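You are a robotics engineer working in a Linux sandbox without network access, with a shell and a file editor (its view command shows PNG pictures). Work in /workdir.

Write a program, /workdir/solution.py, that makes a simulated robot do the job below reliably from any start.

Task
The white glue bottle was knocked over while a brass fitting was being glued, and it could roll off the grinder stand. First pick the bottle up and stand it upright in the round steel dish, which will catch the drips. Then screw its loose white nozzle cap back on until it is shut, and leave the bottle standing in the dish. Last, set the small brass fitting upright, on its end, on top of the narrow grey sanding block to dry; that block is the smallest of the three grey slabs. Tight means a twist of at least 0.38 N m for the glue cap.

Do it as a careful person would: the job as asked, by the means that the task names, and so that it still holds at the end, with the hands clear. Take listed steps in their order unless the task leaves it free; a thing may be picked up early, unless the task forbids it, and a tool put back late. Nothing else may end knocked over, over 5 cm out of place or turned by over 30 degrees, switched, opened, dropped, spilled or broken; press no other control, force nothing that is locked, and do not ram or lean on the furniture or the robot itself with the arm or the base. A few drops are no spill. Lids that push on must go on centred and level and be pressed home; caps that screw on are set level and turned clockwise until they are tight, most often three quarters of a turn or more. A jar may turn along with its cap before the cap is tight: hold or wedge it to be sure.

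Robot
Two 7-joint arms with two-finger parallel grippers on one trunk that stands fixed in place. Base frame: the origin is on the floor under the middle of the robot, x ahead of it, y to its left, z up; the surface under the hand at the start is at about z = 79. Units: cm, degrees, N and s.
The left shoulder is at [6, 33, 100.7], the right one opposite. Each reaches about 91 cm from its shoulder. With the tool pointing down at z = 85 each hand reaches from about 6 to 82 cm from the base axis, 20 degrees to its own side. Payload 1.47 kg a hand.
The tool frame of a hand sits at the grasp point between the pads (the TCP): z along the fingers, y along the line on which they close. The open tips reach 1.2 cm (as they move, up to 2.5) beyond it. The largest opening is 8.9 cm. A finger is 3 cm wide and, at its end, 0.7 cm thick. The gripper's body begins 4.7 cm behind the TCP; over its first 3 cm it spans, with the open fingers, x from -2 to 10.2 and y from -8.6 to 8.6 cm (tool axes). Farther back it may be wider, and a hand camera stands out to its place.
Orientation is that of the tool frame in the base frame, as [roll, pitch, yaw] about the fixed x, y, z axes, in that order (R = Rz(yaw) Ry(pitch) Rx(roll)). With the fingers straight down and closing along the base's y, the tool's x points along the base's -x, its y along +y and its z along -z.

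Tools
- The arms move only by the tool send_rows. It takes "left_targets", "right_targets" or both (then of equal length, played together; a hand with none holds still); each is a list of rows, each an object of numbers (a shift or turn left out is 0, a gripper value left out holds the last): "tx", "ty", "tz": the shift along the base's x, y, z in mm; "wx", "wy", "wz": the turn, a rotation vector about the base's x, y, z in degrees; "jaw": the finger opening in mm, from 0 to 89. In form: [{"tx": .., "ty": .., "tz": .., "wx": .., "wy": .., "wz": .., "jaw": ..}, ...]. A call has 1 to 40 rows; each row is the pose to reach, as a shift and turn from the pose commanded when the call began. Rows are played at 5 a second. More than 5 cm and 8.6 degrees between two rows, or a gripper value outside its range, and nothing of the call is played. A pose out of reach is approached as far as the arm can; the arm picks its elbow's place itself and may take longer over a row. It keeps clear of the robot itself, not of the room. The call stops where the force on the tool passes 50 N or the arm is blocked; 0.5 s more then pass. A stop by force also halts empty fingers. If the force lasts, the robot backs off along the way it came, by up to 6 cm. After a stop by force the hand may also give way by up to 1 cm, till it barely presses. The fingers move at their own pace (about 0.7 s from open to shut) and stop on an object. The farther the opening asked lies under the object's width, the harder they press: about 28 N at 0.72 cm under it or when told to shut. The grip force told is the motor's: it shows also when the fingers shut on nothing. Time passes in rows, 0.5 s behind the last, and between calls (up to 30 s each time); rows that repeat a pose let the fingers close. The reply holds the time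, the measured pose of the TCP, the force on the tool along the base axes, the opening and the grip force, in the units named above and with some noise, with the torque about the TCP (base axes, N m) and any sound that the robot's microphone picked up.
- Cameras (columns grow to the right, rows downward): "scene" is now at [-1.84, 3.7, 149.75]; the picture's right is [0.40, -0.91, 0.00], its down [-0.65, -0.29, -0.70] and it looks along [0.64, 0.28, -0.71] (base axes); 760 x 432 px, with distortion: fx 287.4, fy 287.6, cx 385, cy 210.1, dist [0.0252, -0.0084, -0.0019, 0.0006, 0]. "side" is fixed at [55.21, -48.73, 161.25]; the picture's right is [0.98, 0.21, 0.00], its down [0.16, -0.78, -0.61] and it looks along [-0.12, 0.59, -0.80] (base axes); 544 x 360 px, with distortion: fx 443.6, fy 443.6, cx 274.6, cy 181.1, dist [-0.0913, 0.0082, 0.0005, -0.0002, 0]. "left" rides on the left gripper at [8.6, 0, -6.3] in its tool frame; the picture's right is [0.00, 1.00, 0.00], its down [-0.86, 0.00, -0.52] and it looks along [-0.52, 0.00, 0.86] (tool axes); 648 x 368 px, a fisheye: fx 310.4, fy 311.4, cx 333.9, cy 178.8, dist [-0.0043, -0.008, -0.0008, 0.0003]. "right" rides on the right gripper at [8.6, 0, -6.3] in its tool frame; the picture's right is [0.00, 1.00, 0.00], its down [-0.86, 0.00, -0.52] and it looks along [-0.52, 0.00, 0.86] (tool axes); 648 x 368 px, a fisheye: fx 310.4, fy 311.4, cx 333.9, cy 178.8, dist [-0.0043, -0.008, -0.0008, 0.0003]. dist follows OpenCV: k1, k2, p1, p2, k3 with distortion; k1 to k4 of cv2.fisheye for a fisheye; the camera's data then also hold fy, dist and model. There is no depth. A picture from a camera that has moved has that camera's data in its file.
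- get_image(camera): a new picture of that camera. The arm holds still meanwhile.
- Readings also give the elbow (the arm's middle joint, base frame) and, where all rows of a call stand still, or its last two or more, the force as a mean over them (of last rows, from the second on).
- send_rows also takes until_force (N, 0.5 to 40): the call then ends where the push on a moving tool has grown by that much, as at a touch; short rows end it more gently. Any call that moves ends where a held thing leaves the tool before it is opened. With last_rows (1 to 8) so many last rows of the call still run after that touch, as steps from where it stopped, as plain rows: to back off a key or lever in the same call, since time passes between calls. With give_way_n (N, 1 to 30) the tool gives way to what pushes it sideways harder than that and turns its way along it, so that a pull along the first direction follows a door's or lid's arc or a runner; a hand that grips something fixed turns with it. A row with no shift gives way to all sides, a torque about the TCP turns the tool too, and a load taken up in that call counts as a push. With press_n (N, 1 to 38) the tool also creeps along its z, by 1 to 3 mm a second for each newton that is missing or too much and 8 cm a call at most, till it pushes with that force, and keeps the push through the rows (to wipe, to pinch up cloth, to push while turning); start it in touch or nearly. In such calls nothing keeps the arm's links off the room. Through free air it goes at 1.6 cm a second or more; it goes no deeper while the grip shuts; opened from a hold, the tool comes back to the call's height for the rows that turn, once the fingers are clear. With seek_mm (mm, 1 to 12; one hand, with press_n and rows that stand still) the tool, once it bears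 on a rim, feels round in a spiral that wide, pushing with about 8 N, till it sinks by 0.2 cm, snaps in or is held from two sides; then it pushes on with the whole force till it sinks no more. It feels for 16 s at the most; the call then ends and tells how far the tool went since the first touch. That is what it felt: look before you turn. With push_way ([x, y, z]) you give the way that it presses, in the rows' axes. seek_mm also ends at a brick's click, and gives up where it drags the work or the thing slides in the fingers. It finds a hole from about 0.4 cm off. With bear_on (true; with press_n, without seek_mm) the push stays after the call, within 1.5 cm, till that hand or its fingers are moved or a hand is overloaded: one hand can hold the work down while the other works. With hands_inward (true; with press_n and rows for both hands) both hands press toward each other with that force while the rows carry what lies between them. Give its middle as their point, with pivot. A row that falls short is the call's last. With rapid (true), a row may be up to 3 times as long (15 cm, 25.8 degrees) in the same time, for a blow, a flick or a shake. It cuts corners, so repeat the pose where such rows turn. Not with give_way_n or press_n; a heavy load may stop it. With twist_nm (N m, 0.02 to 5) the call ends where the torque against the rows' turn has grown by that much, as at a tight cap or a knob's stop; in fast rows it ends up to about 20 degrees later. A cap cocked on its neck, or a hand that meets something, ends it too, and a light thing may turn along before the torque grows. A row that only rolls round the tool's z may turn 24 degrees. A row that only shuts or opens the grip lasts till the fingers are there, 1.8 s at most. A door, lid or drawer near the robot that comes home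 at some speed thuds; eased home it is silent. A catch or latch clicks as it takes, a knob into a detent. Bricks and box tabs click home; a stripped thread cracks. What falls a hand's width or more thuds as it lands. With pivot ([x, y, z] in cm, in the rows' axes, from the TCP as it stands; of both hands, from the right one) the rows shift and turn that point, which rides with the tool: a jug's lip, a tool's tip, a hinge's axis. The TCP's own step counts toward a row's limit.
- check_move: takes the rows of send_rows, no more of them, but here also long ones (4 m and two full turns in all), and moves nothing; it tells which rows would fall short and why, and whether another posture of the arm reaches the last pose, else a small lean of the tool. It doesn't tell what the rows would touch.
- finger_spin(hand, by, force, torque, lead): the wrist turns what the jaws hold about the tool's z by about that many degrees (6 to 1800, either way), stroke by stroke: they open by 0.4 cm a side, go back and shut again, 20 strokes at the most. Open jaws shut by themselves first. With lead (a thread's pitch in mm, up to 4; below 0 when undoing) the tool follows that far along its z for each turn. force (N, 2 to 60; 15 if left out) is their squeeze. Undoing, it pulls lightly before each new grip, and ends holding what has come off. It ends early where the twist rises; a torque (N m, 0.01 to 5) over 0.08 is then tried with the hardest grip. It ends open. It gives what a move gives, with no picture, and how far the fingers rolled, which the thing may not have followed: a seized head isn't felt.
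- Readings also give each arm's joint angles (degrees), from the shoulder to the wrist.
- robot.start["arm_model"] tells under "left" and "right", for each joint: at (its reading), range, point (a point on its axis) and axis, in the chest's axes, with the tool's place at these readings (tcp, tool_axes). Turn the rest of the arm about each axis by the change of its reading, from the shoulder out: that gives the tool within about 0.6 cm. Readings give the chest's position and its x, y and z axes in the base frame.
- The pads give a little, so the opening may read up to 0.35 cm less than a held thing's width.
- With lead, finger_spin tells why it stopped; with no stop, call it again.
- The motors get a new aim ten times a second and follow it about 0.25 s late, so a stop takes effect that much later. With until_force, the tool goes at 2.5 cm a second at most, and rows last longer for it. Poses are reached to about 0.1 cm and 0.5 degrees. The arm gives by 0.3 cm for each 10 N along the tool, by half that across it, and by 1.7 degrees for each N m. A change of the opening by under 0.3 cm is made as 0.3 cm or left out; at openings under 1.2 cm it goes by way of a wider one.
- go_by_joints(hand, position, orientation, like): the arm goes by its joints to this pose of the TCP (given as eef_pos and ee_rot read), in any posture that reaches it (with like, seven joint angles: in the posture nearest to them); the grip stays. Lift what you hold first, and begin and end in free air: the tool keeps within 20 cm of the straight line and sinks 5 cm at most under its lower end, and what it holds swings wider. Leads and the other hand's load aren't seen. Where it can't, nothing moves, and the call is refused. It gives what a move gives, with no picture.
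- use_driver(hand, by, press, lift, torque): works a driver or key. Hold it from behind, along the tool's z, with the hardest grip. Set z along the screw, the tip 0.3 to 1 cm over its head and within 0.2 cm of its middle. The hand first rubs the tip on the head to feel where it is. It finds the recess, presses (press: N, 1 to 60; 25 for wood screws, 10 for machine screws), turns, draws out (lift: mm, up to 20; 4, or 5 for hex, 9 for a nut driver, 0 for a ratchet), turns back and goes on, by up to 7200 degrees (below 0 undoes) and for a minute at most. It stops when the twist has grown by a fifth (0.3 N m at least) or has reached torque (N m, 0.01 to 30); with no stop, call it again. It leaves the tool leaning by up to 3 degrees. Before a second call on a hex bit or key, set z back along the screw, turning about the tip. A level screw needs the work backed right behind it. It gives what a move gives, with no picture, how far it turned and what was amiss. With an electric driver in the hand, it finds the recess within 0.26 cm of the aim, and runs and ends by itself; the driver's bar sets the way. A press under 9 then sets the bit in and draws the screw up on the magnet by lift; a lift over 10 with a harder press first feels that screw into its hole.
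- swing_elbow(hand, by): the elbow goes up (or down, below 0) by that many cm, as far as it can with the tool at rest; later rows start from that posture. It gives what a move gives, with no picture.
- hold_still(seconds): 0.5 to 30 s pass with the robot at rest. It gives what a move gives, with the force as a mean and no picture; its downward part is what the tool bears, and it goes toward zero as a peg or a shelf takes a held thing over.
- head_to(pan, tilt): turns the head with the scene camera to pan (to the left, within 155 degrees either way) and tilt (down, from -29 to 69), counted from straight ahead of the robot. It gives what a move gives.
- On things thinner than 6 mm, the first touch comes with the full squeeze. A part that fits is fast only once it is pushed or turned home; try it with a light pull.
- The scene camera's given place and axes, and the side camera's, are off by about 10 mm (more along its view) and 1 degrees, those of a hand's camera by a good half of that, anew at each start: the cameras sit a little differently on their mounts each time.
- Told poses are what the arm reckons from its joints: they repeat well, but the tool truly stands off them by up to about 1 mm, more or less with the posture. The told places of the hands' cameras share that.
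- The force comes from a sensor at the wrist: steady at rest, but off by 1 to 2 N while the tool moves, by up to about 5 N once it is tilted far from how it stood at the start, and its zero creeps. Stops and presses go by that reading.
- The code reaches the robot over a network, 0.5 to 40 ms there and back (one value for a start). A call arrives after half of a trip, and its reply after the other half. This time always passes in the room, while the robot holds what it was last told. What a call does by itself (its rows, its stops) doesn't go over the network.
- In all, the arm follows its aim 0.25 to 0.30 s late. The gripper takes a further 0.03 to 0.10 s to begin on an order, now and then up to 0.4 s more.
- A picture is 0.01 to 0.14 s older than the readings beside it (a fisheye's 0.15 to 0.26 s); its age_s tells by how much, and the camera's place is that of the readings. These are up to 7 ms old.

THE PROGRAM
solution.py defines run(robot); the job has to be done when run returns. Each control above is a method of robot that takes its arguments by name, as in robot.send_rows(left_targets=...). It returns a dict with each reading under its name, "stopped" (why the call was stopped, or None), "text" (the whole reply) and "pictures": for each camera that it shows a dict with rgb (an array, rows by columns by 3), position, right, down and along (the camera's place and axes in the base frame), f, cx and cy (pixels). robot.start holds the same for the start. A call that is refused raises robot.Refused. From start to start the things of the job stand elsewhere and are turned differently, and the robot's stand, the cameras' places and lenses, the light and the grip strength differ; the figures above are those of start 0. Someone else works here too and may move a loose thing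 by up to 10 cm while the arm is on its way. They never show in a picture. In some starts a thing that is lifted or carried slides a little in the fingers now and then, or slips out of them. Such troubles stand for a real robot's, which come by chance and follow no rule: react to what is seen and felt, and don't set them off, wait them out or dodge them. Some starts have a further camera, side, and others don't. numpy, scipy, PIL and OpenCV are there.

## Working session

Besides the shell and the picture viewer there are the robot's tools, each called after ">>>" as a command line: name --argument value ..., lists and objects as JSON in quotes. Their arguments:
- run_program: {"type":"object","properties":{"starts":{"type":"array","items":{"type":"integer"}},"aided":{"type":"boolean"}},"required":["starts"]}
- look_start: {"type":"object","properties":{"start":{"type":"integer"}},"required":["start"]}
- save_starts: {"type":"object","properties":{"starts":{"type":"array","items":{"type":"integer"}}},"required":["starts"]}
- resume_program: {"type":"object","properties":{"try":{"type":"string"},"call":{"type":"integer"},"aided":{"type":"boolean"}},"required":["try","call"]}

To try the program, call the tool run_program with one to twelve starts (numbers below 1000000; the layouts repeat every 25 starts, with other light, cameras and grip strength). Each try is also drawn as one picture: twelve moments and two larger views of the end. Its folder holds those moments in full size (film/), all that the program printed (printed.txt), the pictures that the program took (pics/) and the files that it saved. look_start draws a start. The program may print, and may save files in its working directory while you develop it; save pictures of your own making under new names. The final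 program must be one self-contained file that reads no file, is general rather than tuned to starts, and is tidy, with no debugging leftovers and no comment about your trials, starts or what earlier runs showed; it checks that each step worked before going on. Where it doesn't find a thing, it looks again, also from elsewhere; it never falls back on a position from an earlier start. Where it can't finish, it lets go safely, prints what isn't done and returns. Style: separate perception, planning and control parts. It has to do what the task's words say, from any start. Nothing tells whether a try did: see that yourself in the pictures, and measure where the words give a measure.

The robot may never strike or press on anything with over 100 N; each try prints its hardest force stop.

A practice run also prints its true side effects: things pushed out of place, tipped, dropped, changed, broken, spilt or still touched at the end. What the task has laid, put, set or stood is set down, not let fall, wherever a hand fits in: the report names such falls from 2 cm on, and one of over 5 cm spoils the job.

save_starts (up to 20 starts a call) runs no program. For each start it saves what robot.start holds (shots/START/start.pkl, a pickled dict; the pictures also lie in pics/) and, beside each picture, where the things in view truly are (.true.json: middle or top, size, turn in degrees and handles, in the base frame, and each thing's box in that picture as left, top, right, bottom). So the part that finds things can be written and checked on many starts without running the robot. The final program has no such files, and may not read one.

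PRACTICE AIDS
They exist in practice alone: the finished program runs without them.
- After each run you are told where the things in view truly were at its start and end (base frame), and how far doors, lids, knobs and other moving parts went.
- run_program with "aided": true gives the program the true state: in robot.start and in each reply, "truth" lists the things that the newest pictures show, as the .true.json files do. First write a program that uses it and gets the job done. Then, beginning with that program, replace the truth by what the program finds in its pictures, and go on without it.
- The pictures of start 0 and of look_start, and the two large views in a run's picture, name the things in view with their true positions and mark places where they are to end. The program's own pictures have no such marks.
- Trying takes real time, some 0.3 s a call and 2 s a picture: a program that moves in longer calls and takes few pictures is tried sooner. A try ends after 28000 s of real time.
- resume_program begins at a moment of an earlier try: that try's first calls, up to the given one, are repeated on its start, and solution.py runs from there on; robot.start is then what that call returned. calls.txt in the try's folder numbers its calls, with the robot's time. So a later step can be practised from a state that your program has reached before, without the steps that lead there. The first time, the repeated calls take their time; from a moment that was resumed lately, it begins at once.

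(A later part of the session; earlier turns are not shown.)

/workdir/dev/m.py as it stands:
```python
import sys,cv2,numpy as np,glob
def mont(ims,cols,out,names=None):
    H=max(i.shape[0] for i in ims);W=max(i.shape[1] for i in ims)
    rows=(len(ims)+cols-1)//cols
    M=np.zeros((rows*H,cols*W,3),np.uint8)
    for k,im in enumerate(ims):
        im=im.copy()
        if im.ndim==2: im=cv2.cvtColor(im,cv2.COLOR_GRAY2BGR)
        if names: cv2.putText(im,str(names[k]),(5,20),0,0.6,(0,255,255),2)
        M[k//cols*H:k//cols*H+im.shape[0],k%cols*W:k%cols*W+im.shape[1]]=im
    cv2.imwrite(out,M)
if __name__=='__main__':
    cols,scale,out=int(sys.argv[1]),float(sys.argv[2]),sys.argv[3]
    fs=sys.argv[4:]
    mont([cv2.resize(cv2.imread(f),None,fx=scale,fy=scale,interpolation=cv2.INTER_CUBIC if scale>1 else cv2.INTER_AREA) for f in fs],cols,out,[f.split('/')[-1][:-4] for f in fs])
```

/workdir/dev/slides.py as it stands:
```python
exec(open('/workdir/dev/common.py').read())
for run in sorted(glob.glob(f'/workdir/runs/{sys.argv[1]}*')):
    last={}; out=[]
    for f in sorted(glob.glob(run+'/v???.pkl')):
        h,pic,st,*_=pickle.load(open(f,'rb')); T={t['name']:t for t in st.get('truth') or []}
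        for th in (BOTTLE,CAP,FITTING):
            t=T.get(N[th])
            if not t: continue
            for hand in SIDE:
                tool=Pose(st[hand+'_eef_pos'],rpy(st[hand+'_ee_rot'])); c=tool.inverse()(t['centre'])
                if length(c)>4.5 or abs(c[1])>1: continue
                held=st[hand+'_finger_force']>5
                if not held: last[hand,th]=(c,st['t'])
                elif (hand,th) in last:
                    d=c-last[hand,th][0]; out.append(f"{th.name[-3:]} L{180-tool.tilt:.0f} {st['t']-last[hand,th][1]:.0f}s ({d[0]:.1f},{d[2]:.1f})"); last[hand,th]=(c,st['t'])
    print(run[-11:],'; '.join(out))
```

```bash
cd /workdir && cat src/3_planning.py
```

```text
# ======================================================================================
# Planning: where to grip, where to look from, and by which way to get there
# ======================================================================================

HOVER = 9.0            # the hand looks at a thing from this far before it goes in
CAP_GRIP_HEIGHT = 1.0  # on its skirt
LOOK_GAP = 5.0         # the cap is this far over the neck when both are looked at
MARGINS = (3.0, 2.3, 1.6)   # kept to everything on an arm's way: the first that leaves a way
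STROKE = 75            # one turn of the wrist on the cap
REST_JOINTS = np.array([0.0, -58, -5, 134, -5, 105, -125])
WORK_JOINTS = np.array([25.0, -15, 3, 108, 0, 88, 0])
LEVERS = np.array([0.8, 0.8, 0.6, 0.6, 0.3, 0.4, 0.2])   # about how far the arm sweeps for a degree of each joint
CAMERA = np.array([8.6, 0.0, -6.3])
GAZE = unit(np.array([-0.62, 0.0, 0.78]))   # a line of sight that passes clear of the fingers


def survey_poses(hand, shift):
    """Two rows of neighbouring views for the relief, then two turned ones for the calibration."""
    views = ((35, 26, 112, 20, -5), (36, 18, 112, 10, -5), (37, 10, 112, 0, -5), (37, 2, 111, 0, -5),
             (44, -1, 115, 0, 28), (44, 6, 116, 0, 28), (44, 13, 116, 5, 28), (44, 20, 116, 10, 28),
             (40, 10, 110, 80, -5), (40, 6, 110, 170, -30))
    return [Pose([x, y * SIDE[hand], z], tool_axes(yaw * SIDE[hand], lean)).shifted(shift) for x, y, z, yaw, lean in views]


def opening_for(thing, play=2.4):
    return min(FULL_OPENING, thing.width + play)


def drawn_back(tool, distance=HOVER):
    """The tool out of a grip: straight up if it points down more or less, else back along its fingers."""
    return tool.shifted(distance * (Z if tool.tilt > 130 else -tool.axis))


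def way_out(tool):
    return [drawn_back(tool, distance) for distance in np.linspace(0, HOVER, 4)]


def moved_along(tool, thing, before, after):
    """The tool pose shifted and turned as the thing was from one pose to the other."""
    centre = thing.centre(before)
    return tool.turned(swing(before.axis, after.axis), centre).shifted(thing.centre(after) - centre)


def set_at(pose, spot, axis=Z):
    """The pose with its foot on the spot and its axis this way, turned as little as that takes."""
    return Pose(spot, rotation(swing(pose.axis, axis)) @ pose.R)


def places_on(thing, spots, tilts=(0,)):
    """Poses of the thing on the spots, turned any way, each with a cost: its spot's, and more if it is tilted."""
    return [(thing.resting(tilt, yaw, spot), cost + tilt / 10)
            for (spot, cost), tilt, yaw in itertools.product(spots, tilts, range(0, 360, 12))]


def dish_places(scene):
    middle = scene.dish_floor()
    return places_on(BOTTLE, [(middle, 0.0)] + [(middle + 0.6 * heading(yaw), 1.5) for yaw in range(0, 360, 90)])


def block_places(scene):
    along = scene.poses[BLOCK].R[:, 0]
    return places_on(FITTING, [(scene.block_top() + shift * along, 0.3 * abs(shift)) for shift in (0, -3, 3)])


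def table_spots(scene, thing):
    """A few roomy spots on the table, not far from the thing, each with a cost."""
    spots = BENCH.points(TABLE_Z)[::10, ::10][scene.table[::10, ::10]]
    costs = 20 / scene.distance(spots + 2 * Z, (thing,)).clip(0.1) + length(spots - scene.poses[thing].p) / 15
    return [(spots[index], costs[index]) for index in np.argsort(costs)[:4]]


@dataclass(frozen=True)
class Grip:
    """A thing in the hand, with its pose in the tool frame."""
    thing: Thing
    pose: Pose

    @staticmethod
    def on(thing, pose, tool):
        """The grip that comes of shutting the fingers on the thing: they draw it to their middle."""
        held = tool.inverse() @ pose
        centre, end_to_end = thing.centre(held), abs(held.axis[1]) > 0.7
        if thing is FITTING and not end_to_end and held.axis[2] > 0:   # either end can be its top
            held = held.turned(180 * Y, centre)
        held = held.turned(swing(held.axis, held.axis * (Y if end_to_end else X + Z)), centre)
        return Grip(thing, held.shifted(-centre[1] * Y))

    def tool_for(self, thing_pose):
        return thing_pose @ self.pose.inverse()


@dataclass(frozen=True)
class Stance:
    """An arm at one moment, real or planned."""
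    hand: str
    tool: Pose
    opening: float
    grip: Grip = None
    joints: np.ndarray = None

    def load(self):
        return (self.grip.thing,) if self.grip else ()

    def hand_spheres(self):
        """The gripper and what it holds, in the tool frame."""
        spheres = gripper_spheres(round(self.opening, 1))
        if self.grip:
            surface = self.grip.pose(self.grip.thing.shape.surface)
            spheres = np.vstack([spheres, np.c_[surface, np.zeros(len(surface))]])
        return spheres


def straight(start, end, step=2.5, turn=6.5):
    """Tool poses in small steps from one pose to another, without the first."""
    shift, rotvec = end.p - start.p, rotation_vector(end.R @ start.R.T)
    count = int(max(length(shift) / step, length(rotvec) / turn)) + 1
    return [Pose(start.p + part * shift, rotation(part * rotvec) @ start.R) for part in np.arange(1, count + 1) / count]


def between(a, b, sweep):
    """Joint angles in steps of at most `sweep` from a to b, without the first."""
    return np.linspace(a, b, int(length((b - a) * LEVERS) / sweep) + 2)[1:]


def join(ends, targets, is_clear):
    """A clear line of postures between the ends, or None: a tree grows from each end,
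    by turns toward one of the targets and toward the other tree."""
    def grow(tree, target, most):
        branch = tree[length((np.array([each[-1] for each in tree]) - target) * LEVERS).argmin()]
        steps = list(itertools.takewhile(is_clear, between(branch[-1], target, 2.0)[:most]))
        tree += [branch + steps[:count] for count in range(len(steps), 0, -3)]
        return branch + steps

    trees = [[[end]] for end in ends]
    for turn, target in enumerate(targets):
        own = grow(trees[turn % 2], target, 6)
        other = grow(trees[1 - turn % 2], own[-1], 60)
        if np.allclose(own[-1], other[-1]):
            return (own + other[-2::-1])[::-1 if turn % 2 else 1]
    return None


def shortened(line, passable):
    """The corners that are left of a line of postures when it takes every short cut."""
    corners, at = [line[0]], 0
    while at < len(line) - 1:
        at = next((to for to in range(len(line) - 1, at + 1, -2) if passable(line[at], line[to])), at + 1)
        corners.append(line[at])
    return corners


def grasp_pose(thing, pose, height, yaw, lean):
    """The tool pose that pinches the thing `height` up its axis, as deep in the fingers as its support allows.
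    Leaning fingers take a small thing over their lower corner, where they reach deepest."""
    axes, pinch = tool_axes(yaw, lean), pose(height * Z)
    sine, cosine = np.abs(heading(lean)[1::-1])
    aside = 0 if thing is BOTTLE else min(0.5, 0.85 * sine)
    room = pinch[2] - thing.lowest(pose) - (0.4 if thing is CAP and not lean else 0.15)
    overlap = (room - (1.5 - aside) * sine) / cosine
    return Pose(pinch - np.sign(lean) * aside * axes[:, 0], axes).backed(max(0.7, finger_reach(thing.width) - overlap))


def grasp_choices(thing, pose):
    """Tool poses that grip the thing, each with a cost for its awkwardness.
    The leans are those that the tool will have once the thing is upright."""
    lies = pose.tilt > 45
    if thing is BOTTLE:
        heights, leans = (9.5, 10.3, 11.1, 8.7), (62, 55, 69, 75, -62)
    elif lies:
        heights, leans = (1.6,), (58, 50, 42, 63, 74, 85, 105, -42, -50, -80, -105)
    else:
        heights, leans = (CAP_GRIP_HEIGHT if thing is CAP else 1.6,), (0, 15, -15, 25, -25, 35, -35)
    for height, lean in itertools.product(heights, leans):
        cost = 0.3 * abs(height - heights[0]) + min(abs(lean - leans[0]), 60) / 30
        if not lies:
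            for yaw in range(0, 360, 15):
                yield grasp_pose(thing, pose, height, yaw, lean), cost
        elif pose.tilt - abs(lean) < 60:
            for end in (0, 180) if thing is FITTING else (0,):
                yaw = bearing(np.sign(lean) * pose.axis) + end
                yield grasp_pose(thing, pose, height, yaw, lean - np.sign(lean) * pose.tilt), cost
    if lies and thing is FITTING:
        for side, lean in itertools.product((90, -90), (0, 20, -20, 35, -35)):   # by its ends
            yield grasp_pose(thing, pose, heights[0], bearing(pose.axis) + side, lean), 1.0


def ranked(choices):
    """The feasible ones of these (cost, choice) pairs as choices alone, the cheapest first."""
    return [choice for cost, choice in sorted(choices, key=lambda pair: pair[0]) if cost < np.inf]


def worry(clearance):
    """The cost of coming this near to something."""
    return 8 * np.exp(-clearance / 0.8) if clearance > 0.1 else np.inf


def strain(joints):
    """The cost of a posture: for being unlike the usual one, and for being near its limits."""
    limits = max(0, abs(joints[6]) - 160) / 15 + max(0, 55 - joints[3]) / 15 + max(0, 15 - abs(joints[5])) / 15
    return length((joints - WORK_JOINTS)[:6]) / 150 + limits


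class Planner:
    def __init__(self, arms, scene):
        self.arms, self.scene = arms, scene
        self.dice = np.random.default_rng(0)

    def spheres(self, stance):
        """The whole arm in the base frame."""
        return np.vstack([placed(stance.hand_spheres(), stance.tool), self.arms[stance.hand].link_spheres(stance.joints)])

    def clearance(self, spheres, ignore=(), other_arm=None, grace=0.0):
        """The smallest gap between each set of spheres and anything else. The other arm is given more room;
        the table and the block, which are known well, count as farther by `grace`."""
        centres, radii = spheres[..., :3], spheres[..., 3]
        to_support = self.scene.distance_to_supports(centres) - radii
        gaps = np.minimum(self.scene.distance(centres, (*ignore, BLOCK)) - radii, to_support + grace * (to_support > -0.5))
        if other_arm is not None:
            gaps = np.minimum(gaps, (sphere_distance(centres, other_arm) - radii) / 2)
        return gaps.min(-1)

    def hand_clearance(self, stance, tools, ignore=(), other_arm=None):
        """The clearance of the gripper and its load at each of the tool poses."""
        spheres = np.array([placed(stance.hand_spheres(), tool) for tool in tools])
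        return self.clearance(spheres, ignore + stance.load(), other_arm, grace=2.5)

    def trace(self, stance, tools, other_arm=None):
        """Follow tool poses as the arm would. Gives the stance at the end, or None if
        one is out of reach, and the clearance of the links at each."""
        arm, joints, clearances = self.arms[stance.hand], stance.joints, np.full(len(tools), -np.inf)
        for index, tool in enumerate(tools):
            joints = arm.solve(tool, joints)
            if joints is None:
                return None, clearances
            clearances[index] = self.clearance(arm.link_spheres(joints), stance.load(), other_arm)
        return replace(stance, tool=tools[-1], joints=joints), clearances

    def onward(self, stance, tool):
        """The stance after a straight move to a tool pose nearby, or None."""
        return self.trace(stance, straight(stance.tool, tool))[0]

    def at_joints(self, stance, joints):
        return replace(stance, tool=self.arms[stance.hand].forward(joints)[0], joints=joints)

    def in_the_open(self, stance, other_arm):
        """If the arm is in a tight spot, the clearest stance a short straight move away; else the stance itself."""
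        def clearance(each):
            return self.clearance(self.spheres(each), stance.load(), other_arm)

        best, least = stance, clearance(stance) - 0.2
        for direction in (Z, -stance.tool.axis, -X):
            there = stance
            for _ in range(6):
                there = self.onward(there, there.tool.shifted(2 * direction)) if clearance(best) < MARGINS[0] else None
                if not there or clearance(there) < least:
                    break
                if clearance(there) > clearance(best) + 0.3:
                    best = there
        return best

    def way(self, stance, goal, other_arm, margin):
        """Joint angles that lead to `goal` with a margin to everything, less of it near the ends; or None."""
        def clearance(joints):
            there = self.at_joints(stance, joints)
            if stance.load() == (BOTTLE,) and (there.tool @ stance.grip.pose).tilt > 100:   # it would drip
                return -np.inf
            return self.clearance(self.spheres(there), stance.load(), other_arm)

        def is_clear(joints):
            return clearance(joints) >= min(margin, *(at_ends - 0.3 + 0.06 * length((ends - joints) * LEVERS)))

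        def passable(a, b):
            return all(map(is_clear, self.dice.permutation(between(a, b, 2.0))))

        ends = np.array([stance.joints, goal])
        at_ends = np.array([clearance(joints) for joints in ends])
        if passable(*ends):
            return ends
        on_line = ends[0] + self.dice.uniform(-0.2, 1.2, (1000, 1)).clip(0, 1) * (ends[1] - ends[0])
        aside = self.dice.normal(size=(1000, 7)) * np.linspace(4, 22, 1000)[:, None] / LEVERS
        line = join(ends, (on_line + aside).clip(*self.arms[stance.hand].limits), is_clear)
        if line is None:
            return None
        corners = shortened(line, passable)[::-1]
        line = [corners[0], *(joints for a, b in zip(corners, corners[1:]) for joints in between(a, b, 2.0))]
        return shortened(line, passable)[::-1]

    def posture(self, hand, goal):
        """The joints with which the arm would arrive at the goal from its usual posture, or None."""
        arm = self.arms[hand]
        joints = arm.rolled(WORK_JOINTS, goal)
        for tool in straight(arm.forward(joints)[0], goal, step=12, turn=20):
            joints = arm.solve(tool, joints, any_roll=True)
            if joints is None:
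                return None
        return joints if abs(joints[6]) < arm.limits[1, 6] else None

    def assess(self, stance, tools, ignore=(), other_arm=None):
        """The cost of passing through these tool poses, and the stance at the first; (inf, None) if it can't be done."""
        cost = worry(self.hand_clearance(stance, tools, ignore, other_arm).min())
        joints = None if cost == np.inf else self.posture(stance.hand, tools[0])
        if joints is None:
            return np.inf, None
        stance = replace(stance, tool=tools[0], joints=joints)
        last, link_clearance = self.trace(stance, tools, other_arm)
        if last is None:
            return np.inf, None
        return cost + strain(joints) + strain(last.joints) + worry(link_clearance.min()), stance

    def grasps(self, hand, thing, ignore=()):
        """The ways for this hand to grip the thing where it is, as (cost, stance at the grip)."""
        found = []
        for tool, awkwardness in grasp_choices(thing, self.scene.poses[thing]):
            cost, stance = self.assess(Stance(hand, tool, opening_for(thing)), way_out(tool), (thing, *ignore))
            if stance:
                found.append((cost + awkwardness, stance))
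        return sorted(found, key=lambda item: item[0])

    def cap_grasps(self, turning):
        """Stances in which to grip the cap along its axis, the best first, if the hand is to go on to `turning`."""
        return ranked((cost + length(stance.joints - turning.joints) / 150, stance)
                      for cost, stance in self.grasps(turning.hand, CAP)
                      if angle_between(-stance.tool.axis, self.scene.poses[CAP].axis) < 3)

    def placings(self, hand, grip, places, support):
        """The ways to set the held thing in one of the places and to draw back, as (cost, stance at the place)."""
        found = []
        for place, awkwardness in places:
            tool = grip.tool_for(place)
            holding = Stance(hand, tool, grip.thing.width, grip)
            above = [tool.shifted(rise * Z) for rise in (0.5, 2.5, 5)]
            cost, stance = self.assess(holding, above, (support,))
            if stance:
                empty = Stance(hand, tool, opening_for(grip.thing, 1.2))
                cost += worry(self.hand_clearance(empty, way_out(tool), (grip.thing,)).min())
                found.append((cost + awkwardness, replace(stance, tool=tool)))
        return sorted((item for item in found if item[0] < np.inf), key=lambda item: item[0])

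    def carries(self, thing, places, support=None):
        """Stances in which to grip the thing so that it can then be set in one of the places, the best first."""
        found = []
        for hand in SIDE:
            known = {}
            for cost, stance in self.grasps(hand, thing):
                grip = Grip.on(thing, self.scene.poses[thing], stance.tool)
                kind = tuple(np.round(np.r_[grip.pose.p, grip.pose.axis], 1))
                if kind not in known:
                    known[kind] = self.placings(hand, grip, places, support)[:8]
                if known[kind]:
                    later = min(more + length(stance.joints - end.joints) / 150 for more, end in known[kind])
                    found.append((cost + later, stance))
        return ranked(found)

    def handy_places(self, thing):
        """Places in which a lying thing can be gripped at the slant that it takes to stand it up."""
        places = []
        for (spot, cost), yaw in itertools.product(table_spots(self.scene, thing), range(0, 360, 30)):
            pose = thing.resting(self.scene.poses[thing].tilt, yaw, spot)
            slanted = way_out(grasp_pose(thing, pose, 1.6, yaw, -50))
            cost += min(self.assess(Stance(hand, slanted[0], opening_for(thing)), slanted, (thing,))[0] for hand in SIDE)
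            places.append((pose, cost))
        return [place for place in places if place[1] < np.inf]

    def screwings(self):
        """Pairs of stances, the best first: one hand on the cap at the start of a stroke, the other on the bottle."""
        neck, found = self.scene.neck(), []
        for turner in SIDE:
            holds = [item for item in self.grasps(OTHER[turner], BOTTLE, (CAP,)) if item[1].tool.R[2, 0] < 0][:30]
            for yaw in range(0, 360, 15):
                first = grasp_pose(CAP, neck, CAP_GRIP_HEIGHT, yaw, 0)
                sweep = [first.shifted(6 * Z), *(first.turned(-turn * Z, first.p) for turn in np.linspace(0, STROKE, 5))]
                cost, turning = self.assess(Stance(turner, first, opening_for(CAP, 1.0)), sweep, (BOTTLE, CAP))
                if turning:
                    swept = np.vstack([self.spheres(turning), *(placed(turning.hand_spheres(), tool) for tool in sweep)])
                    sight = capsule(neck(Z), sweep[0](CAMERA), 1.2)
                    for hold_cost, holding in holds:
                        holder = self.spheres(holding)
                        gaps = [(sphere_distance(each[:, :3], holder) - each[:, 3]).min() for each in (swept, sight)]
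                        crowding = worry(gaps[0]) + worry(gaps[1] + 1)
                        found.append((cost + hold_cost + crowding, (replace(turning, tool=first), holding)))
        return ranked(found)

    def screwing(self):
        """The best of those pairs in which the holding hand can get past the other while that waits over the neck."""
        pairs = self.screwings()
        for turning, holding in pairs[:48:3]:
            waiting = self.onward(turning, turning.tool.shifted(LOOK_GAP * Z))
            before = self.onward(holding, drawn_back(holding.tool))
            parked = self.at_joints(holding, REST_JOINTS)
            if waiting and before and self.way(parked, before.joints, self.spheres(waiting), MARGINS[0]) is not None:
                return turning, holding
        if not pairs:
            raise NoWay("there is no room for both hands at the bottle")
        return pairs[0]

    def lookouts(self, stance, things, other_arm, used=()):
        """Stances in which this hand's camera has a free view of the things, unlike the `used` ones; best first."""
        poses, found = self.scene.poses, []
        aim = np.mean([thing.centre(poses[thing]) for thing in things], 0)
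        for yaw, lean, distance in itertools.product(range(0, 360, 30), (-20, 0, 20), (25, 32, 39)):
            axes = tool_axes(yaw, lean)
            tool = Pose(aim - axes @ (CAMERA + distance * GAZE), axes)
            cost, there = self.assess(stance, [tool], (), other_arm)
            if there:
                cost += worry(self.clearance(self.spheres(there), (), other_arm) / 3)
                for thing in things:
                    cost += 6 * self.scene.hides(thing, poses[thing](thing.shape.surface), tool(CAMERA), other_arm).mean()
                cost += sum(max(0, 5 - length(tool(CAMERA) - old.tool(CAMERA)) / 4) for old in used)
                found.append((cost + length(there.joints - stance.joints) / 300 + distance / 30, there))
        return ranked(found)
```

```bash
cd /workdir && cat src/5_job.py
```

```text
# ======================================================================================
# The job: steps that each check their result, and what to do when one fails
# ======================================================================================

class Job:
    ATTEMPTS = 7
    TIGHT, TIGHT_ENOUGH = 0.50, 0.41   # N m: the twist aimed at, and the least that is accepted

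    def __init__(self, robot):
        self.rig = Rig(robot)
        self.scene = Scene()
        self.planner = Planner({hand: Arm(robot.start, hand) for hand in SIDE}, self.scene)
        self.mounts = {}
        self.taken_at = {}             # for a hand that carries something: its stance where it took it
        self.cap_is_tight = False

    # ---- getting about ----

    def note_held_things(self):
        for hand, grip in self.rig.grips.items():
            if grip:
                self.scene.poses[grip.thing] = self.rig.tool(hand) @ grip.pose

    def other_arm(self, hand):
        """The arm that `hand` has to keep clear of."""
        self.note_held_things()
        return self.planner.spheres(self.rig.stance(OTHER[hand]))

    def travel(self, goal):
        """Bring an arm into the planned stance if there is a clear way; tells whether there was."""
        hand, other_arm = goal.hand, self.other_arm(goal.hand)
        for margin in MARGINS:
            now = self.rig.stance(hand)
            there = replace(now, tool=goal.tool, joints=goal.joints)
            start, end = (self.planner.in_the_open(stance, other_arm) for stance in (now, there))
            corners = self.planner.way(start, end.joints, other_arm, margin)
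            if corners is None:
                continue
            hops = [self.planner.at_joints(now, joints)
                    for a, b in zip(corners, corners[1:]) for joints in between(a, b, 25.0)]
            if start is not now:
                self.rig.slide_to(hand, start.tool, step=1.5)
            if all(map(self.rig.take_posture, hops[:-1] + [end])):
                if end is not there:
                    self.rig.slide_to(hand, goal.tool, step=1.5)
                return True
        return False

    def travel_to_any(self, goals):
        for goal in itertools.islice(filter(None, goals), 4):
            if self.travel(goal):
                return goal
        raise NoWay("there is no clear way for the hand")

    def parks(self, hand):
        now = self.rig.stance(hand)
        return np.abs(now.joints - REST_JOINTS).max() < 10 or self.travel(self.planner.at_joints(now, REST_JOINTS))

    def make_room(self, hand):
        """Park the other hand unless it holds something; this one may have to get out of its way first."""
        other = OTHER[hand]
        if not (self.rig.grips[other] or self.parks(other) or self.parks(hand) and self.parks(other)):
            raise NoWay(f"there is no clear way back for the {other} hand")

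    # ---- looking ----

    def look(self, hand):
        picture = self.rig.picture(hand)
        mount = self.mounts.get(hand, np.zeros(6))
        return View(hand, picture, self.rig.tool(hand), self.rig.opening(hand), mount, self.other_arm(hand))

    def survey(self, shift):
        """Look over the bench with both hands, and find the things and the obstacles."""
        views = []
        for hand in SIDE:
            self.make_room(hand)
            self.rig.set_opening(hand, 0)
            stances = [Stance(hand, tool, 0, None, self.planner.posture(hand, tool)) for tool in survey_poses(hand, shift)]
            own = [self.look(hand) for stance in stances if stance.joints is not None and self.travel(stance)]
            if hand not in self.mounts:
                self.mounts[hand] = calibrate(own)
            views += own
        self.scene.survey(views)

    def need(self, *things):
        for thing in things:
            if thing not in self.scene.poses:
                raise Setback(f"the {thing.name} was not found")

    def seek(self, thing, hand, along_with=()):
        """Look for the thing from several sides with this hand's camera; gives the view that showed it."""
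        used = []
        for _ in range(3):
            lookouts = self.planner.lookouts(self.rig.stance(hand), (thing, *along_with), self.other_arm(hand), used)
            used.append(self.travel_to_any(lookouts))
            view = self.look(hand)
            if self.scene.find_again(thing, view):
                return view
        raise Setback(f"the {thing.name} is not seen near its last place")

    def check_place_of(self, thing, hand):
        if not self.scene.find_again(thing, self.look(hand)):
            self.seek(thing, hand)

    def measure_grip(self, hand, views):
        """See how the held thing sits in the fingers; it may have slid."""
        grip, tool = self.rig.grips[hand], self.rig.tool(hand)
        pose = best_of(fit_held(grip.thing, tool, grip.pose, views, self.scene.hider(grip.thing)), least=0.4)
        if pose:
            self.rig.grips[hand] = Grip(grip.thing, pose)

    # ---- taking and setting down ----

    def hover_before(self, grasps):
        """Bring an open hand before the first of the planned grasps to which there is a way; gives that one."""
        for grasp in grasps[:4]:
            self.make_room(grasp.hand)
            self.rig.set_opening(grasp.hand, grasp.opening)
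            hover = self.planner.onward(grasp, drawn_back(grasp.tool))
            if hover and self.travel(hover):
                return grasp
        raise NoWay("there is no clear way to a grip")

    def take(self, thing, plan):
        """Grip the thing in a stance from `plan`. It is looked at from close by,
        and again between the open fingers, since someone may move it. Gives the hand."""
        def times_tried(stance):
            return sum(length(rotation_vector(stance.tool.R @ tool.R.T)) < 20 for tool in tried)

        tried = []
        for _ in range(5):
            planned_for, grasp = self.scene.poses[thing], self.hover_before(sorted(plan(), key=times_tried))
            hand = grasp.hand
            if not self.scene.find_again(thing, self.look(hand)):
                self.seek(thing, hand)
            elif thing.is_near(planned_for, self.scene.poses[thing]):
                tool = moved_along(grasp.tool, thing, planned_for, self.scene.poses[thing])
                self.rig.slide_to(hand, drawn_back(tool))
                blocked = self.rig.follow(hand, straight(drawn_back(tool), tool, step=0.5), until_force=8)
                if not blocked and self.scene.is_still_there(thing, self.look(hand)):
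                    self.rig.grip(hand, thing, self.scene.poses[thing])
                    return hand
                tried.append(tool)
                self.rig.slide_to(hand, drawn_back(tool), step=1.0)
                self.check_place_of(thing, hand)
        raise Setback(f"the {thing.name} could not be gripped")

    def pick_up(self, thing, plan):
        hand = self.take(thing, plan)
        self.taken_at[hand] = self.rig.stance(hand)
        self.rig.slide_to(hand, self.rig.tool(hand).shifted(5 * Z), step=0.6)
        return hand

    def let_go(self, hand):
        """Open the fingers and draw the hand out."""
        self.taken_at.pop(hand, None)
        self.note_held_things()
        self.rig.set_opening(hand, min(FULL_OPENING, self.rig.opening(hand) + 1.2))
        self.rig.follow(hand, straight(self.rig.tool(hand), drawn_back(self.rig.tool(hand)), step=1.0))

    def lower_onto(self, hand, goal):
        """Bring the held thing straight down to the goal until its support bears it."""
        self.rig.slide_to(hand, Pose([*goal.p[:2], self.rig.tool(hand).p[2]], goal.R))
        self.rig.slide_to(hand, goal.shifted(2 * Z), step=0.5, until_force=6)
        if not self.rig.lower_to_touch(hand, 4.0, force=3.5):
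            raise Setback(f"the {self.rig.grips[hand].thing.name} met nothing to stand on")

    def set_down(self, hand, support, places, rise, inspect):
        """Set the held thing on the support. `places` lists the places on it; `inspect` takes a last
        look at support and grip while the thing hangs `rise` over its place."""
        thing = self.rig.grips[hand].thing
        for _ in range(4):
            self.make_room(hand)
            placings = self.planner.placings(hand, self.rig.grips[hand], places(self.scene), support)
            above = (self.planner.onward(stance, stance.tool.shifted(rise * Z)) for _, stance in placings)
            planned = self.travel_to_any(above).tool.shifted(-rise * Z)
            place, origin = planned @ self.rig.grips[hand].pose, places(self.scene)[0][0].p
            inspect()
            grip = self.rig.grips[hand]
            place = set_at(planned @ grip.pose, place.p + places(self.scene)[0][0].p - origin, place.axis)
            goal = grip.tool_for(place)
            stayed = length(self.rig.tool(hand).p - planned.p - rise * Z) < 1
            if stayed and length(goal.p - planned.p) < 1.2 and length(rotation_vector(goal.R @ planned.R.T)) < 6:
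                self.lower_onto(hand, goal)
                self.let_go(hand)
                self.scene.poses[thing] = place
                return
        raise Setback(f"the {thing.name} could not be lined up with its place")

    def move_on_table(self, thing, places):
        hand = self.pick_up(thing, lambda: self.planner.carries(thing, places))
        self.set_down(hand, None, lambda _: places, 4.0, lambda: self.measure_grip(hand, [self.look(hand)]))
        self.seek(thing, hand)

    def stand_up(self, thing):
        """Stand a small thing on a roomy part of the table; one that lies may first have to be laid there.
        A cap that is set down on the edge of its skirt settles upright."""
        places = places_on(thing, table_spots(self.scene, thing), (0, 24) if thing is CAP else (0,))
        if self.scene.poses[thing].tilt > 45 and not self.planner.carries(thing, places):
            self.move_on_table(thing, self.planner.handy_places(thing))
        self.move_on_table(thing, places)
        if self.scene.poses[thing].tilt > 45:
            raise Setback(f"the {thing.name} did not stay upright")

    # ---- first: the bottle into the dish ----

    def stand_bottle(self):
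        self.need(BOTTLE, DISH)
        hand = self.pick_up(BOTTLE, lambda: self.planner.carries(BOTTLE, dish_places(self.scene), DISH))

        def inspect():
            self.rig.set_opening(OTHER[hand], FULL_OPENING)
            views = []
            with suppress(NoWay):
                views.append(self.seek(DISH, OTHER[hand], along_with=(BOTTLE,)))
            self.measure_grip(hand, views + [self.look(hand)])

        self.set_down(hand, DISH, dish_places, 5.0, inspect)
        self.make_room(hand)
        self.seek(BOTTLE, hand, along_with=(DISH,))
        self.check_place_of(DISH, hand)
        if not self.scene.bottle_stands_in_dish():
            raise Setback("the glue bottle does not stand in the dish")

    # ---- second: the cap onto the bottle ----

    def aim_cap(self, hand, first):
        """Look at the held cap and the neck with the same camera; gives the tool pose that joins them."""
        self.rig.slide_to(hand, first.shifted(LOOK_GAP * Z))
        view = self.look(hand)
        self.measure_grip(hand, [view])
        bottle = best_of([fit_outline(BOTTLE.shape, set_at(self.scene.poses[BOTTLE], self.scene.poses[BOTTLE].p),
                                      [view], (0.3, 0.3, 0.05, 0.3, 0.3, 0), self.scene.hider(BOTTLE))], least=0.3)
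        neck = (bottle or self.scene.poses[BOTTLE])(BOTTLE.shape.height * Z)
        grip = self.rig.grips[hand]
        return grip.tool_for(set_at(first @ grip.pose, neck))

    def held_cap(self, hand):
        return self.rig.tool(hand) @ self.rig.grips[hand].pose

    def thread_holds(self, hand, free_force):
        """Pull lightly at the cap. If it holds, the hand goes back; else the cap has come up with it."""
        tool = self.rig.tool(hand)
        self.rig.slide_to(hand, tool.shifted(0.6 * Z), step=0.1)
        holds = self.rig.lift_force(hand) < free_force - 2.5
        if holds:
            self.rig.slide_to(hand, self.rig.tool(hand).shifted(-0.45 * Z), step=0.15)
        return holds

    def start_thread(self, hand, first):
        """Set the cap on the neck and give it a first turn; if the thread doesn't take, try a little aside."""
        offsets = [np.zeros(3)] + [0.27 * heading(yaw) for yaw in (0, 180, 120, 300, 60, 240)]
        for offset in offsets + [1.8 * offset for offset in offsets]:
            goal = self.aim_cap(hand, first).shifted(offset)
            self.rig.slide_to(hand, goal.shifted(1.3 * Z), step=1.0)
            free_force = self.rig.lift_force(hand)
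            if self.rig.lower_to_touch(hand, 2.2, force=5):
                self.rig.turn(hand, self.held_cap(hand).p, STROKE, step=8, press_n=5, twist_nm=0.25)
                if self.thread_holds(hand, free_force):
                    return
            self.rig.slide_to(hand, self.rig.tool(hand).shifted(2 * Z))
        raise Setback("the cap's thread did not take")

    def grip_cap_anew(self, hand, first):
        """Open, turn the wrist back and grip again, centred on the cap. Gives the torque reading at no load."""
        cap = set_at(self.held_cap(hand), self.held_cap(hand).p)
        self.rig.set_opening(hand, opening_for(CAP, 1.0))
        self.rig.slide_to(hand, grasp_pose(CAP, cap, CAP_GRIP_HEIGHT, bearing(-first.R[:, 0]), 0))
        no_load = self.rig.twist(hand)
        self.rig.grip(hand, CAP, cap)
        return no_load

    def screw_home(self, hand, first):
        """Run the cap down until it binds, then tighten it in small steps while reading the twist."""
        for _ in range(12):
            self.grip_cap_anew(hand, first)
            if self.rig.turn(hand, self.held_cap(hand).p, STROKE, step=6, twist_nm=0.18):
                break
        else:
            raise Setback("the cap turns without getting tight")
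        no_load, greatest = self.grip_cap_anew(hand, first), 0.0
        for _ in range(int(STROKE / 2.5)):
            self.rig.turn(hand, self.held_cap(hand).p, 2.5, step=2.5)
            twist = self.rig.twist(hand) - no_load
            greatest = max(greatest, twist)
            if twist > self.TIGHT or greatest > max(self.TIGHT_ENOUGH, twist) + 0.05:   # or the fingers slip
                break
        print(f"cap tightened to {greatest:.2f} N m")
        if greatest < self.TIGHT_ENOUGH:
            raise Setback("the cap is not tight")

    def close_bottle(self):
        self.need(CAP)
        turning, holding = self.planner.screwing()
        if not (self.scene.cap_is_on_neck() or self.planner.cap_grasps(turning)):
            self.stand_up(CAP)
        turner, holder, planned_for = turning.hand, holding.hand, self.scene.poses[BOTTLE]

        def as_planned(stance):
            if length(self.scene.poses[BOTTLE].p - planned_for.p) > 1.5:
                raise Setback("the glue bottle has moved")
            return [replace(stance, tool=moved_along(stance.tool, BOTTLE, planned_for, self.scene.poses[BOTTLE]))]

        threaded = False
        if self.scene.cap_is_on_neck():
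            self.take(BOTTLE, lambda: as_planned(holding))
            self.take(CAP, lambda: as_planned(turning))
            threaded = self.thread_holds(turner, self.rig.lift_force(turner))
        else:
            self.pick_up(CAP, lambda: self.planner.cap_grasps(turning))
            self.travel_to_any([self.planner.onward(turning, turning.tool.shifted(LOOK_GAP * Z))])
            self.take(BOTTLE, lambda: as_planned(holding))
        if not threaded:
            self.start_thread(turner, turning.tool)
        self.taken_at.pop(turner, None)
        self.screw_home(turner, turning.tool)
        self.let_go(turner)
        self.let_go(holder)
        for thing in (BOTTLE, CAP):
            self.check_place_of(thing, turner)
        self.cap_is_tight = self.scene.bottle_stands_in_dish() and self.scene.cap_is_on_neck()
        if not self.cap_is_tight:
            raise Setback("the shut bottle is not seen standing in the dish")

    # ---- last: the fitting onto the block ----

    def stand_fitting(self):
        self.need(FITTING, BLOCK)
        if not self.planner.carries(FITTING, block_places(self.scene)):
            self.stand_up(FITTING)
        hand = self.pick_up(FITTING, lambda: self.planner.carries(FITTING, block_places(self.scene)))

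        def inspect():
            view = self.look(hand)
            self.measure_grip(hand, [view])
            if not self.scene.find_again(BLOCK, view):
                self.seek(BLOCK, hand)

        self.set_down(hand, BLOCK, block_places, 4.0, inspect)
        self.check_place_of(FITTING, hand)
        if not self.scene.fitting_stands_on_block():
            raise Setback("the brass fitting does not stand on the block")

    # ---- the whole ----

    def left_to_do(self):
        steps = ((self.scene.bottle_stands_in_dish(), "stand the glue bottle in the dish", self.stand_bottle),
                 (self.cap_is_tight, "screw the cap on", self.close_bottle),
                 (self.scene.fitting_stands_on_block(), "stand the brass fitting on the block", self.stand_fitting))
        return [(name, step) for done, name, step in steps if not done]

    def put_back(self, hand):
        """Set the carried thing down where it was taken, or failing that on whatever is under it."""
        try:
            taken = self.taken_at[hand]
            self.travel_to_any([self.planner.onward(taken, taken.tool.shifted(4 * Z))])
            self.lower_onto(hand, taken.tool)
        except Setback:
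            if self.rig.grips[hand]:
                tool = self.rig.tool(hand)
                self.rig.follow(hand, straight(tool, Pose([*tool.p[:2], TABLE_Z], tool.R), step=0.5), until_force=4)

    def withdraw(self):
        """Let go of everything safely and park both hands; one that carries something goes last."""
        for hand in sorted(SIDE, key=lambda each: each in self.taken_at):
            try:
                if self.rig.grips[hand] and hand in self.taken_at:
                    self.put_back(hand)
                stance = self.rig.stance(hand)
                if stance.grip or self.planner.hand_clearance(stance, [stance.tool])[0] < 1.5:
                    self.let_go(hand)
                self.parks(hand)
            except Setback as setback:
                print(f"while drawing back: {setback}")
        with suppress(Setback):
            for hand in SIDE:
                self.parks(hand)

    def run(self):
        for attempt in range(self.ATTEMPTS):
            try:
                if not attempt:
                    self.clear_the_bench()
                self.survey(shift=np.array([-1.5, 3.0 * (-1) ** attempt, 0]) * min(attempt, 1))
                while self.left_to_do():
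                    name, step = self.left_to_do()[0]
                    step()
                    print(f"done: {name}")
            except Setback as setback:
                print(f"setback: {setback}")
            self.withdraw()
            if not self.left_to_do():
                return
        print("not done: " + "; ".join(name for name, _ in self.left_to_do()))

    def clear_the_bench(self):
        """Before anything is known, draw both hands up and toward the trunk."""
        for hand in SIDE:
            tool = self.rig.tool(hand)
            self.rig.slide_to(hand, Pose([min(tool.p[0], 33), tool.p[1], max(tool.p[2], 108)], tool.R))


def run(robot):
    Job(robot).run()
```

```bash
cd /workdir && cat /sys/fs/cgroup/memory.events /sys/fs/cgroup/memory.max /sys/fs/cgroup/memory.peak 2>&1 | head -20; dmesg 2>&1 | tail -8; cat dev/common.py; cat /tmp/t.py
```

```text
cat: /sys/fs/cgroup/memory.events: No such file or directory
cat: /sys/fs/cgroup/memory.max: No such file or directory
cat: /sys/fs/cgroup/memory.peak: No such file or directory
bash: line 120: dmesg: command not found
import sys,glob,pickle,time,os,json
sys.path.insert(0,'/workdir/dev')
from m import mont
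exec(''.join(open(f).read() for f in sorted(glob.glob('/workdir/src/*.py'))))
np.set_printoptions(precision=2,suppress=True,linewidth=200)
def rpy(a): return Rotation.from_euler('xyz',a,degrees=True).as_matrix()
def survey(run,cal=True):
    S=pickle.load(open(f'/workdir/runs/{run}/survey.pkl','rb')); V=[]; T={}
    for h,pic,st in S:
        V.append(View(h,pic,Pose(st[h+'_eef_pos'],rpy(st[h+'_ee_rot'])),st[h+'_width'],np.zeros(6),np.array([[0,0,0,1.]])))
        T.update({t['name']:t for t in st['truth']})
    f=f'/workdir/runs/{run}/cal.pkl'
    if not os.path.exists(f):
        t=time.time(); M={h:calibrate([v for v in V if v.hand==h]) for h in SIDE}; t1=time.time()
        H=measure_relief(V); print(run,M,t1-t,time.time()-t1); pickle.dump((M,H),open(f,'wb'))
    M,H=pickle.load(open(f,'rb'))
    for v in V: v.remount(M[v.hand])
    return V,H,T
def hm(H,k=3):
    im=cv2.applyColorMap(np.clip((np.nan_to_num(H)-78)*7,0,255).astype(np.uint8),cv2.COLORMAP_TURBO); im[np.isnan(H)]=0
    return cv2.resize(im[::-1,::-1],None,fx=k,fy=k,interpolation=0)
RUNS=['011_start19','011_start8','011_start2','011_start21']
N={BOTTLE:'wood glue bottle',CAP:'glue cap',FITTING:'brass fitting',DISH:'steel parts dish',BLOCK:'grey sanding block'}
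def overlay(s,P,v,size=300,zoom=1.25):
    c=P(s.middle); u=v.project(c); half=int(310*zoom*max(s.radius,s.height/2)/length(v.pose.p-c))+4; k=size/(2*half)
    M=np.array([[k,0,size/2-k*u[0]],[0,k,size/2-k*u[1]]]); src=v.rgb[...,::-1].copy(); src[...,0][v.clear==0]=150
    im=cv2.warpAffine(src,M,(size,size),flags=cv2.INTER_CUBIC)
    p,d=s.outline(P.inverse()(v.pose.p),0.1*s.radius+0.1)
    for q in v.project(P(p)): cv2.circle(im,tuple(np.rint(M@[*q,1]).astype(int).tolist()),1,(0,0,255),-1)
    return im
def desc(st):
    sw=swing(-Z,st.tool.axis); c=np.r_[0,0,0,sw[:2],bearing((rotation(-sw)@st.tool.R@TOOL_DOWN)[:,0])]; return f"{st.hand[0]} p{st.tool.p.round(1)} yaw{c[5]:.0f} lean{np.hypot(c[3],c[4])*-np.sign(st.tool.R[2,0]):.0f} q{st.joints.round().astype(int)}"
def planner(r):
    st=pickle.load(open(f'runs/{r}/survey.pkl','rb'))[0][2]; arms={h:Arm(st,h) for h in SIDE}
    P,H=pickle.load(open(f'runs/{r}/scene.pkl','rb')); S=Scene(); S.set_relief(H+0.3); S.poses={t:Pose(*P[t.name]) for t in N}
    return Planner(arms,S),S
def load_view(f,mounts=None):
    h,pic,st,mount,oa,poses=pickle.load(open(f,'rb'))
    if mounts is not None: mount=mounts[h]
    v=View(h,pic,Pose(st[h+'_eef_pos'],rpy(st[h+'_ee_rot'])),st[h+'_width'],np.zeros(6) if mount is None else mount,oa)
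    v.st=st; v.poses={t:Pose(*poses[t.name]) for t in N if t.name in poses}; v.truth={t['name']:t for t in st.get('truth') or []}
    return v
def run_survey(run,c):
    """views of the survey that ended at call c, cached relief"""
    d=f'/workdir/runs/{run}/'; M,P,H=pickle.load(open(d+f'scene{c:03d}.pkl','rb'))
    prev=max([0]+[int(f[-7:-4]) for f in glob.glob(d+'scene???.pkl') if int(f[-7:-4])<c])
    fs=[f for f in sorted(glob.glob(d+'v???.pkl')) if prev<int(f[-7:-4])<=c]
    V=[load_view(f,M) for f in fs]; V=[v for v in V if v.st[v.hand+'_width']<1]
    f=d+f'relief{c:03d}.pkl'
    if not os.path.exists(f): pickle.dump(measure_relief(V),open(f,'wb'))
    T={}
    for v in V: T.update(v.truth)
    return V,pickle.load(open(f,'rb')),T
class _Robot:
    class Refused(Exception): pass
def job_at(run,c):
    st=pickle.load(open(f'/workdir/runs/{run}/state{c:03d}.pkl','rb')); r=_Robot(); r.start=st['readings']; j=Job(r); j.mounts=st['mounts']; j.scene.table=st.get('table',j.scene.table)
    j.scene.set_relief(st['relief']+0.3); j.scene.poses={t:Pose(*st['poses'][t.name]) for t in N if t.name in st['poses']}
    return j
def worst(pl,A,ignore=()):
    d=pl.scene.distance(A[...,:3],ignore)-A[...,3]; i=np.unravel_index(d.argmin(),d.shape); return f"{d.min():.1f} index{[int(k) for k in i]} at{A[i]}"
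def draw(pl,stances,k=7):
    """top view of relief, things and arms"""
    S=pl.scene; im=cv2.resize(hm(S.relief+0.3,1),None,fx=k/2,fy=k/2,interpolation=0); im=np.pad(im,((0,25*k),(0,0),(0,0)))
    px=lambda p:(int((BENCH.xy[-1,-1][1]-p[1])*k),int((BENCH.xy[-1,-1][0]-p[0])*k))
    for t,p in S.poses.items():
        for q in p(t.shape.surface): cv2.circle(im,px(q),1,(255,255,255),-1)
    for st in stances:
        for s in sorted(pl.spheres(st).tolist(),key=lambda s:s[2]):
            c=cv2.applyColorMap(np.uint8([[np.clip((s[2]-s[3]-78)*7,0,255)]]),cv2.COLORMAP_TURBO)[0,0].tolist(); cv2.circle(im,px(s),int(s[3]*k),c,1)
    return im[15*k:,10*k:-10*k]
exec(open('/workdir/dev/common.py').read())
_bo=best_of
def best_of(s,least=0.5):
    s=list(s); print(' ',sorted([round(float(x.merit),2) for x in s])[::-1][:3],end=''); return _bo(s,least)
sets=[a.split(':') for a in sys.argv[1:]]
for r,c in sets:
    V,H,T=run_survey(r,int(c))
    _mr=measure_relief; measure_relief=lambda v:H.copy()
    S=Scene(); t=time.time(); print(r,c,end=''); S.survey(V); print(f' {time.time()-t:.0f}s'); measure_relief=_mr
    print('    ',*[f"{t.name[-4:]} {length(t.centre(p)-T[N[t]]['centre']):.2f}/{p.tilt:.0f}" if N[t] in T else f"{t.name[-4:]} {t.centre(p).round(1)}/{p.tilt:.0f}" for t,p in S.poses.items()])
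```

```bash
cd /workdir && python3 dev/slides.py 020 2>&1 | tail -30
```

```text
020_start11 tle L75 20s (0.0,0.0); tle L75 2s (0.0,0.0); cap L0 14s (0.0,-0.0); cap L0 6s (-0.0,-0.0); tle L69 3s (-0.0,0.0); cap L0 3s (-0.0,-0.0); ing L35 12s (-0.0,0.0)
020_start12 tle L68 22s (-0.0,-0.0); tle L68 1s (0.0,0.0); cap L0 20s (-0.0,0.4); cap L0 6s (0.0,0.0); tle L62 3s (-0.0,0.0); cap L0 3s (-0.0,-0.0); ing L15 11s (0.0,0.0)
020_start13 tle L75 21s (0.1,-0.1); tle L75 1s (0.0,0.0); cap L0 18s (-0.0,-0.0); cap L0 6s (0.0,0.0); tle L69 4s (0.0,0.0); cap L0 4s (-0.1,-0.0); ing L25 14s (0.0,-0.0)
020_start14 tle L69 22s (0.0,0.0); tle L69 1s (0.0,0.0); cap L0 16s (0.0,-0.0); cap L0 6s (0.0,0.0); tle L62 3s (0.0,-0.0); cap L0 3s (0.0,-0.0); ing L15 11s (0.1,-0.1)
020_start15 tle L69 21s (-0.0,-0.0); tle L69 1s (0.0,0.0); cap L0 18s (0.1,0.1); cap L0 6s (-0.0,-0.0); tle L69 3s (0.0,-0.0); cap L0 3s (0.0,0.0); ing L25 11s (0.1,0.0)
020_start16 
```

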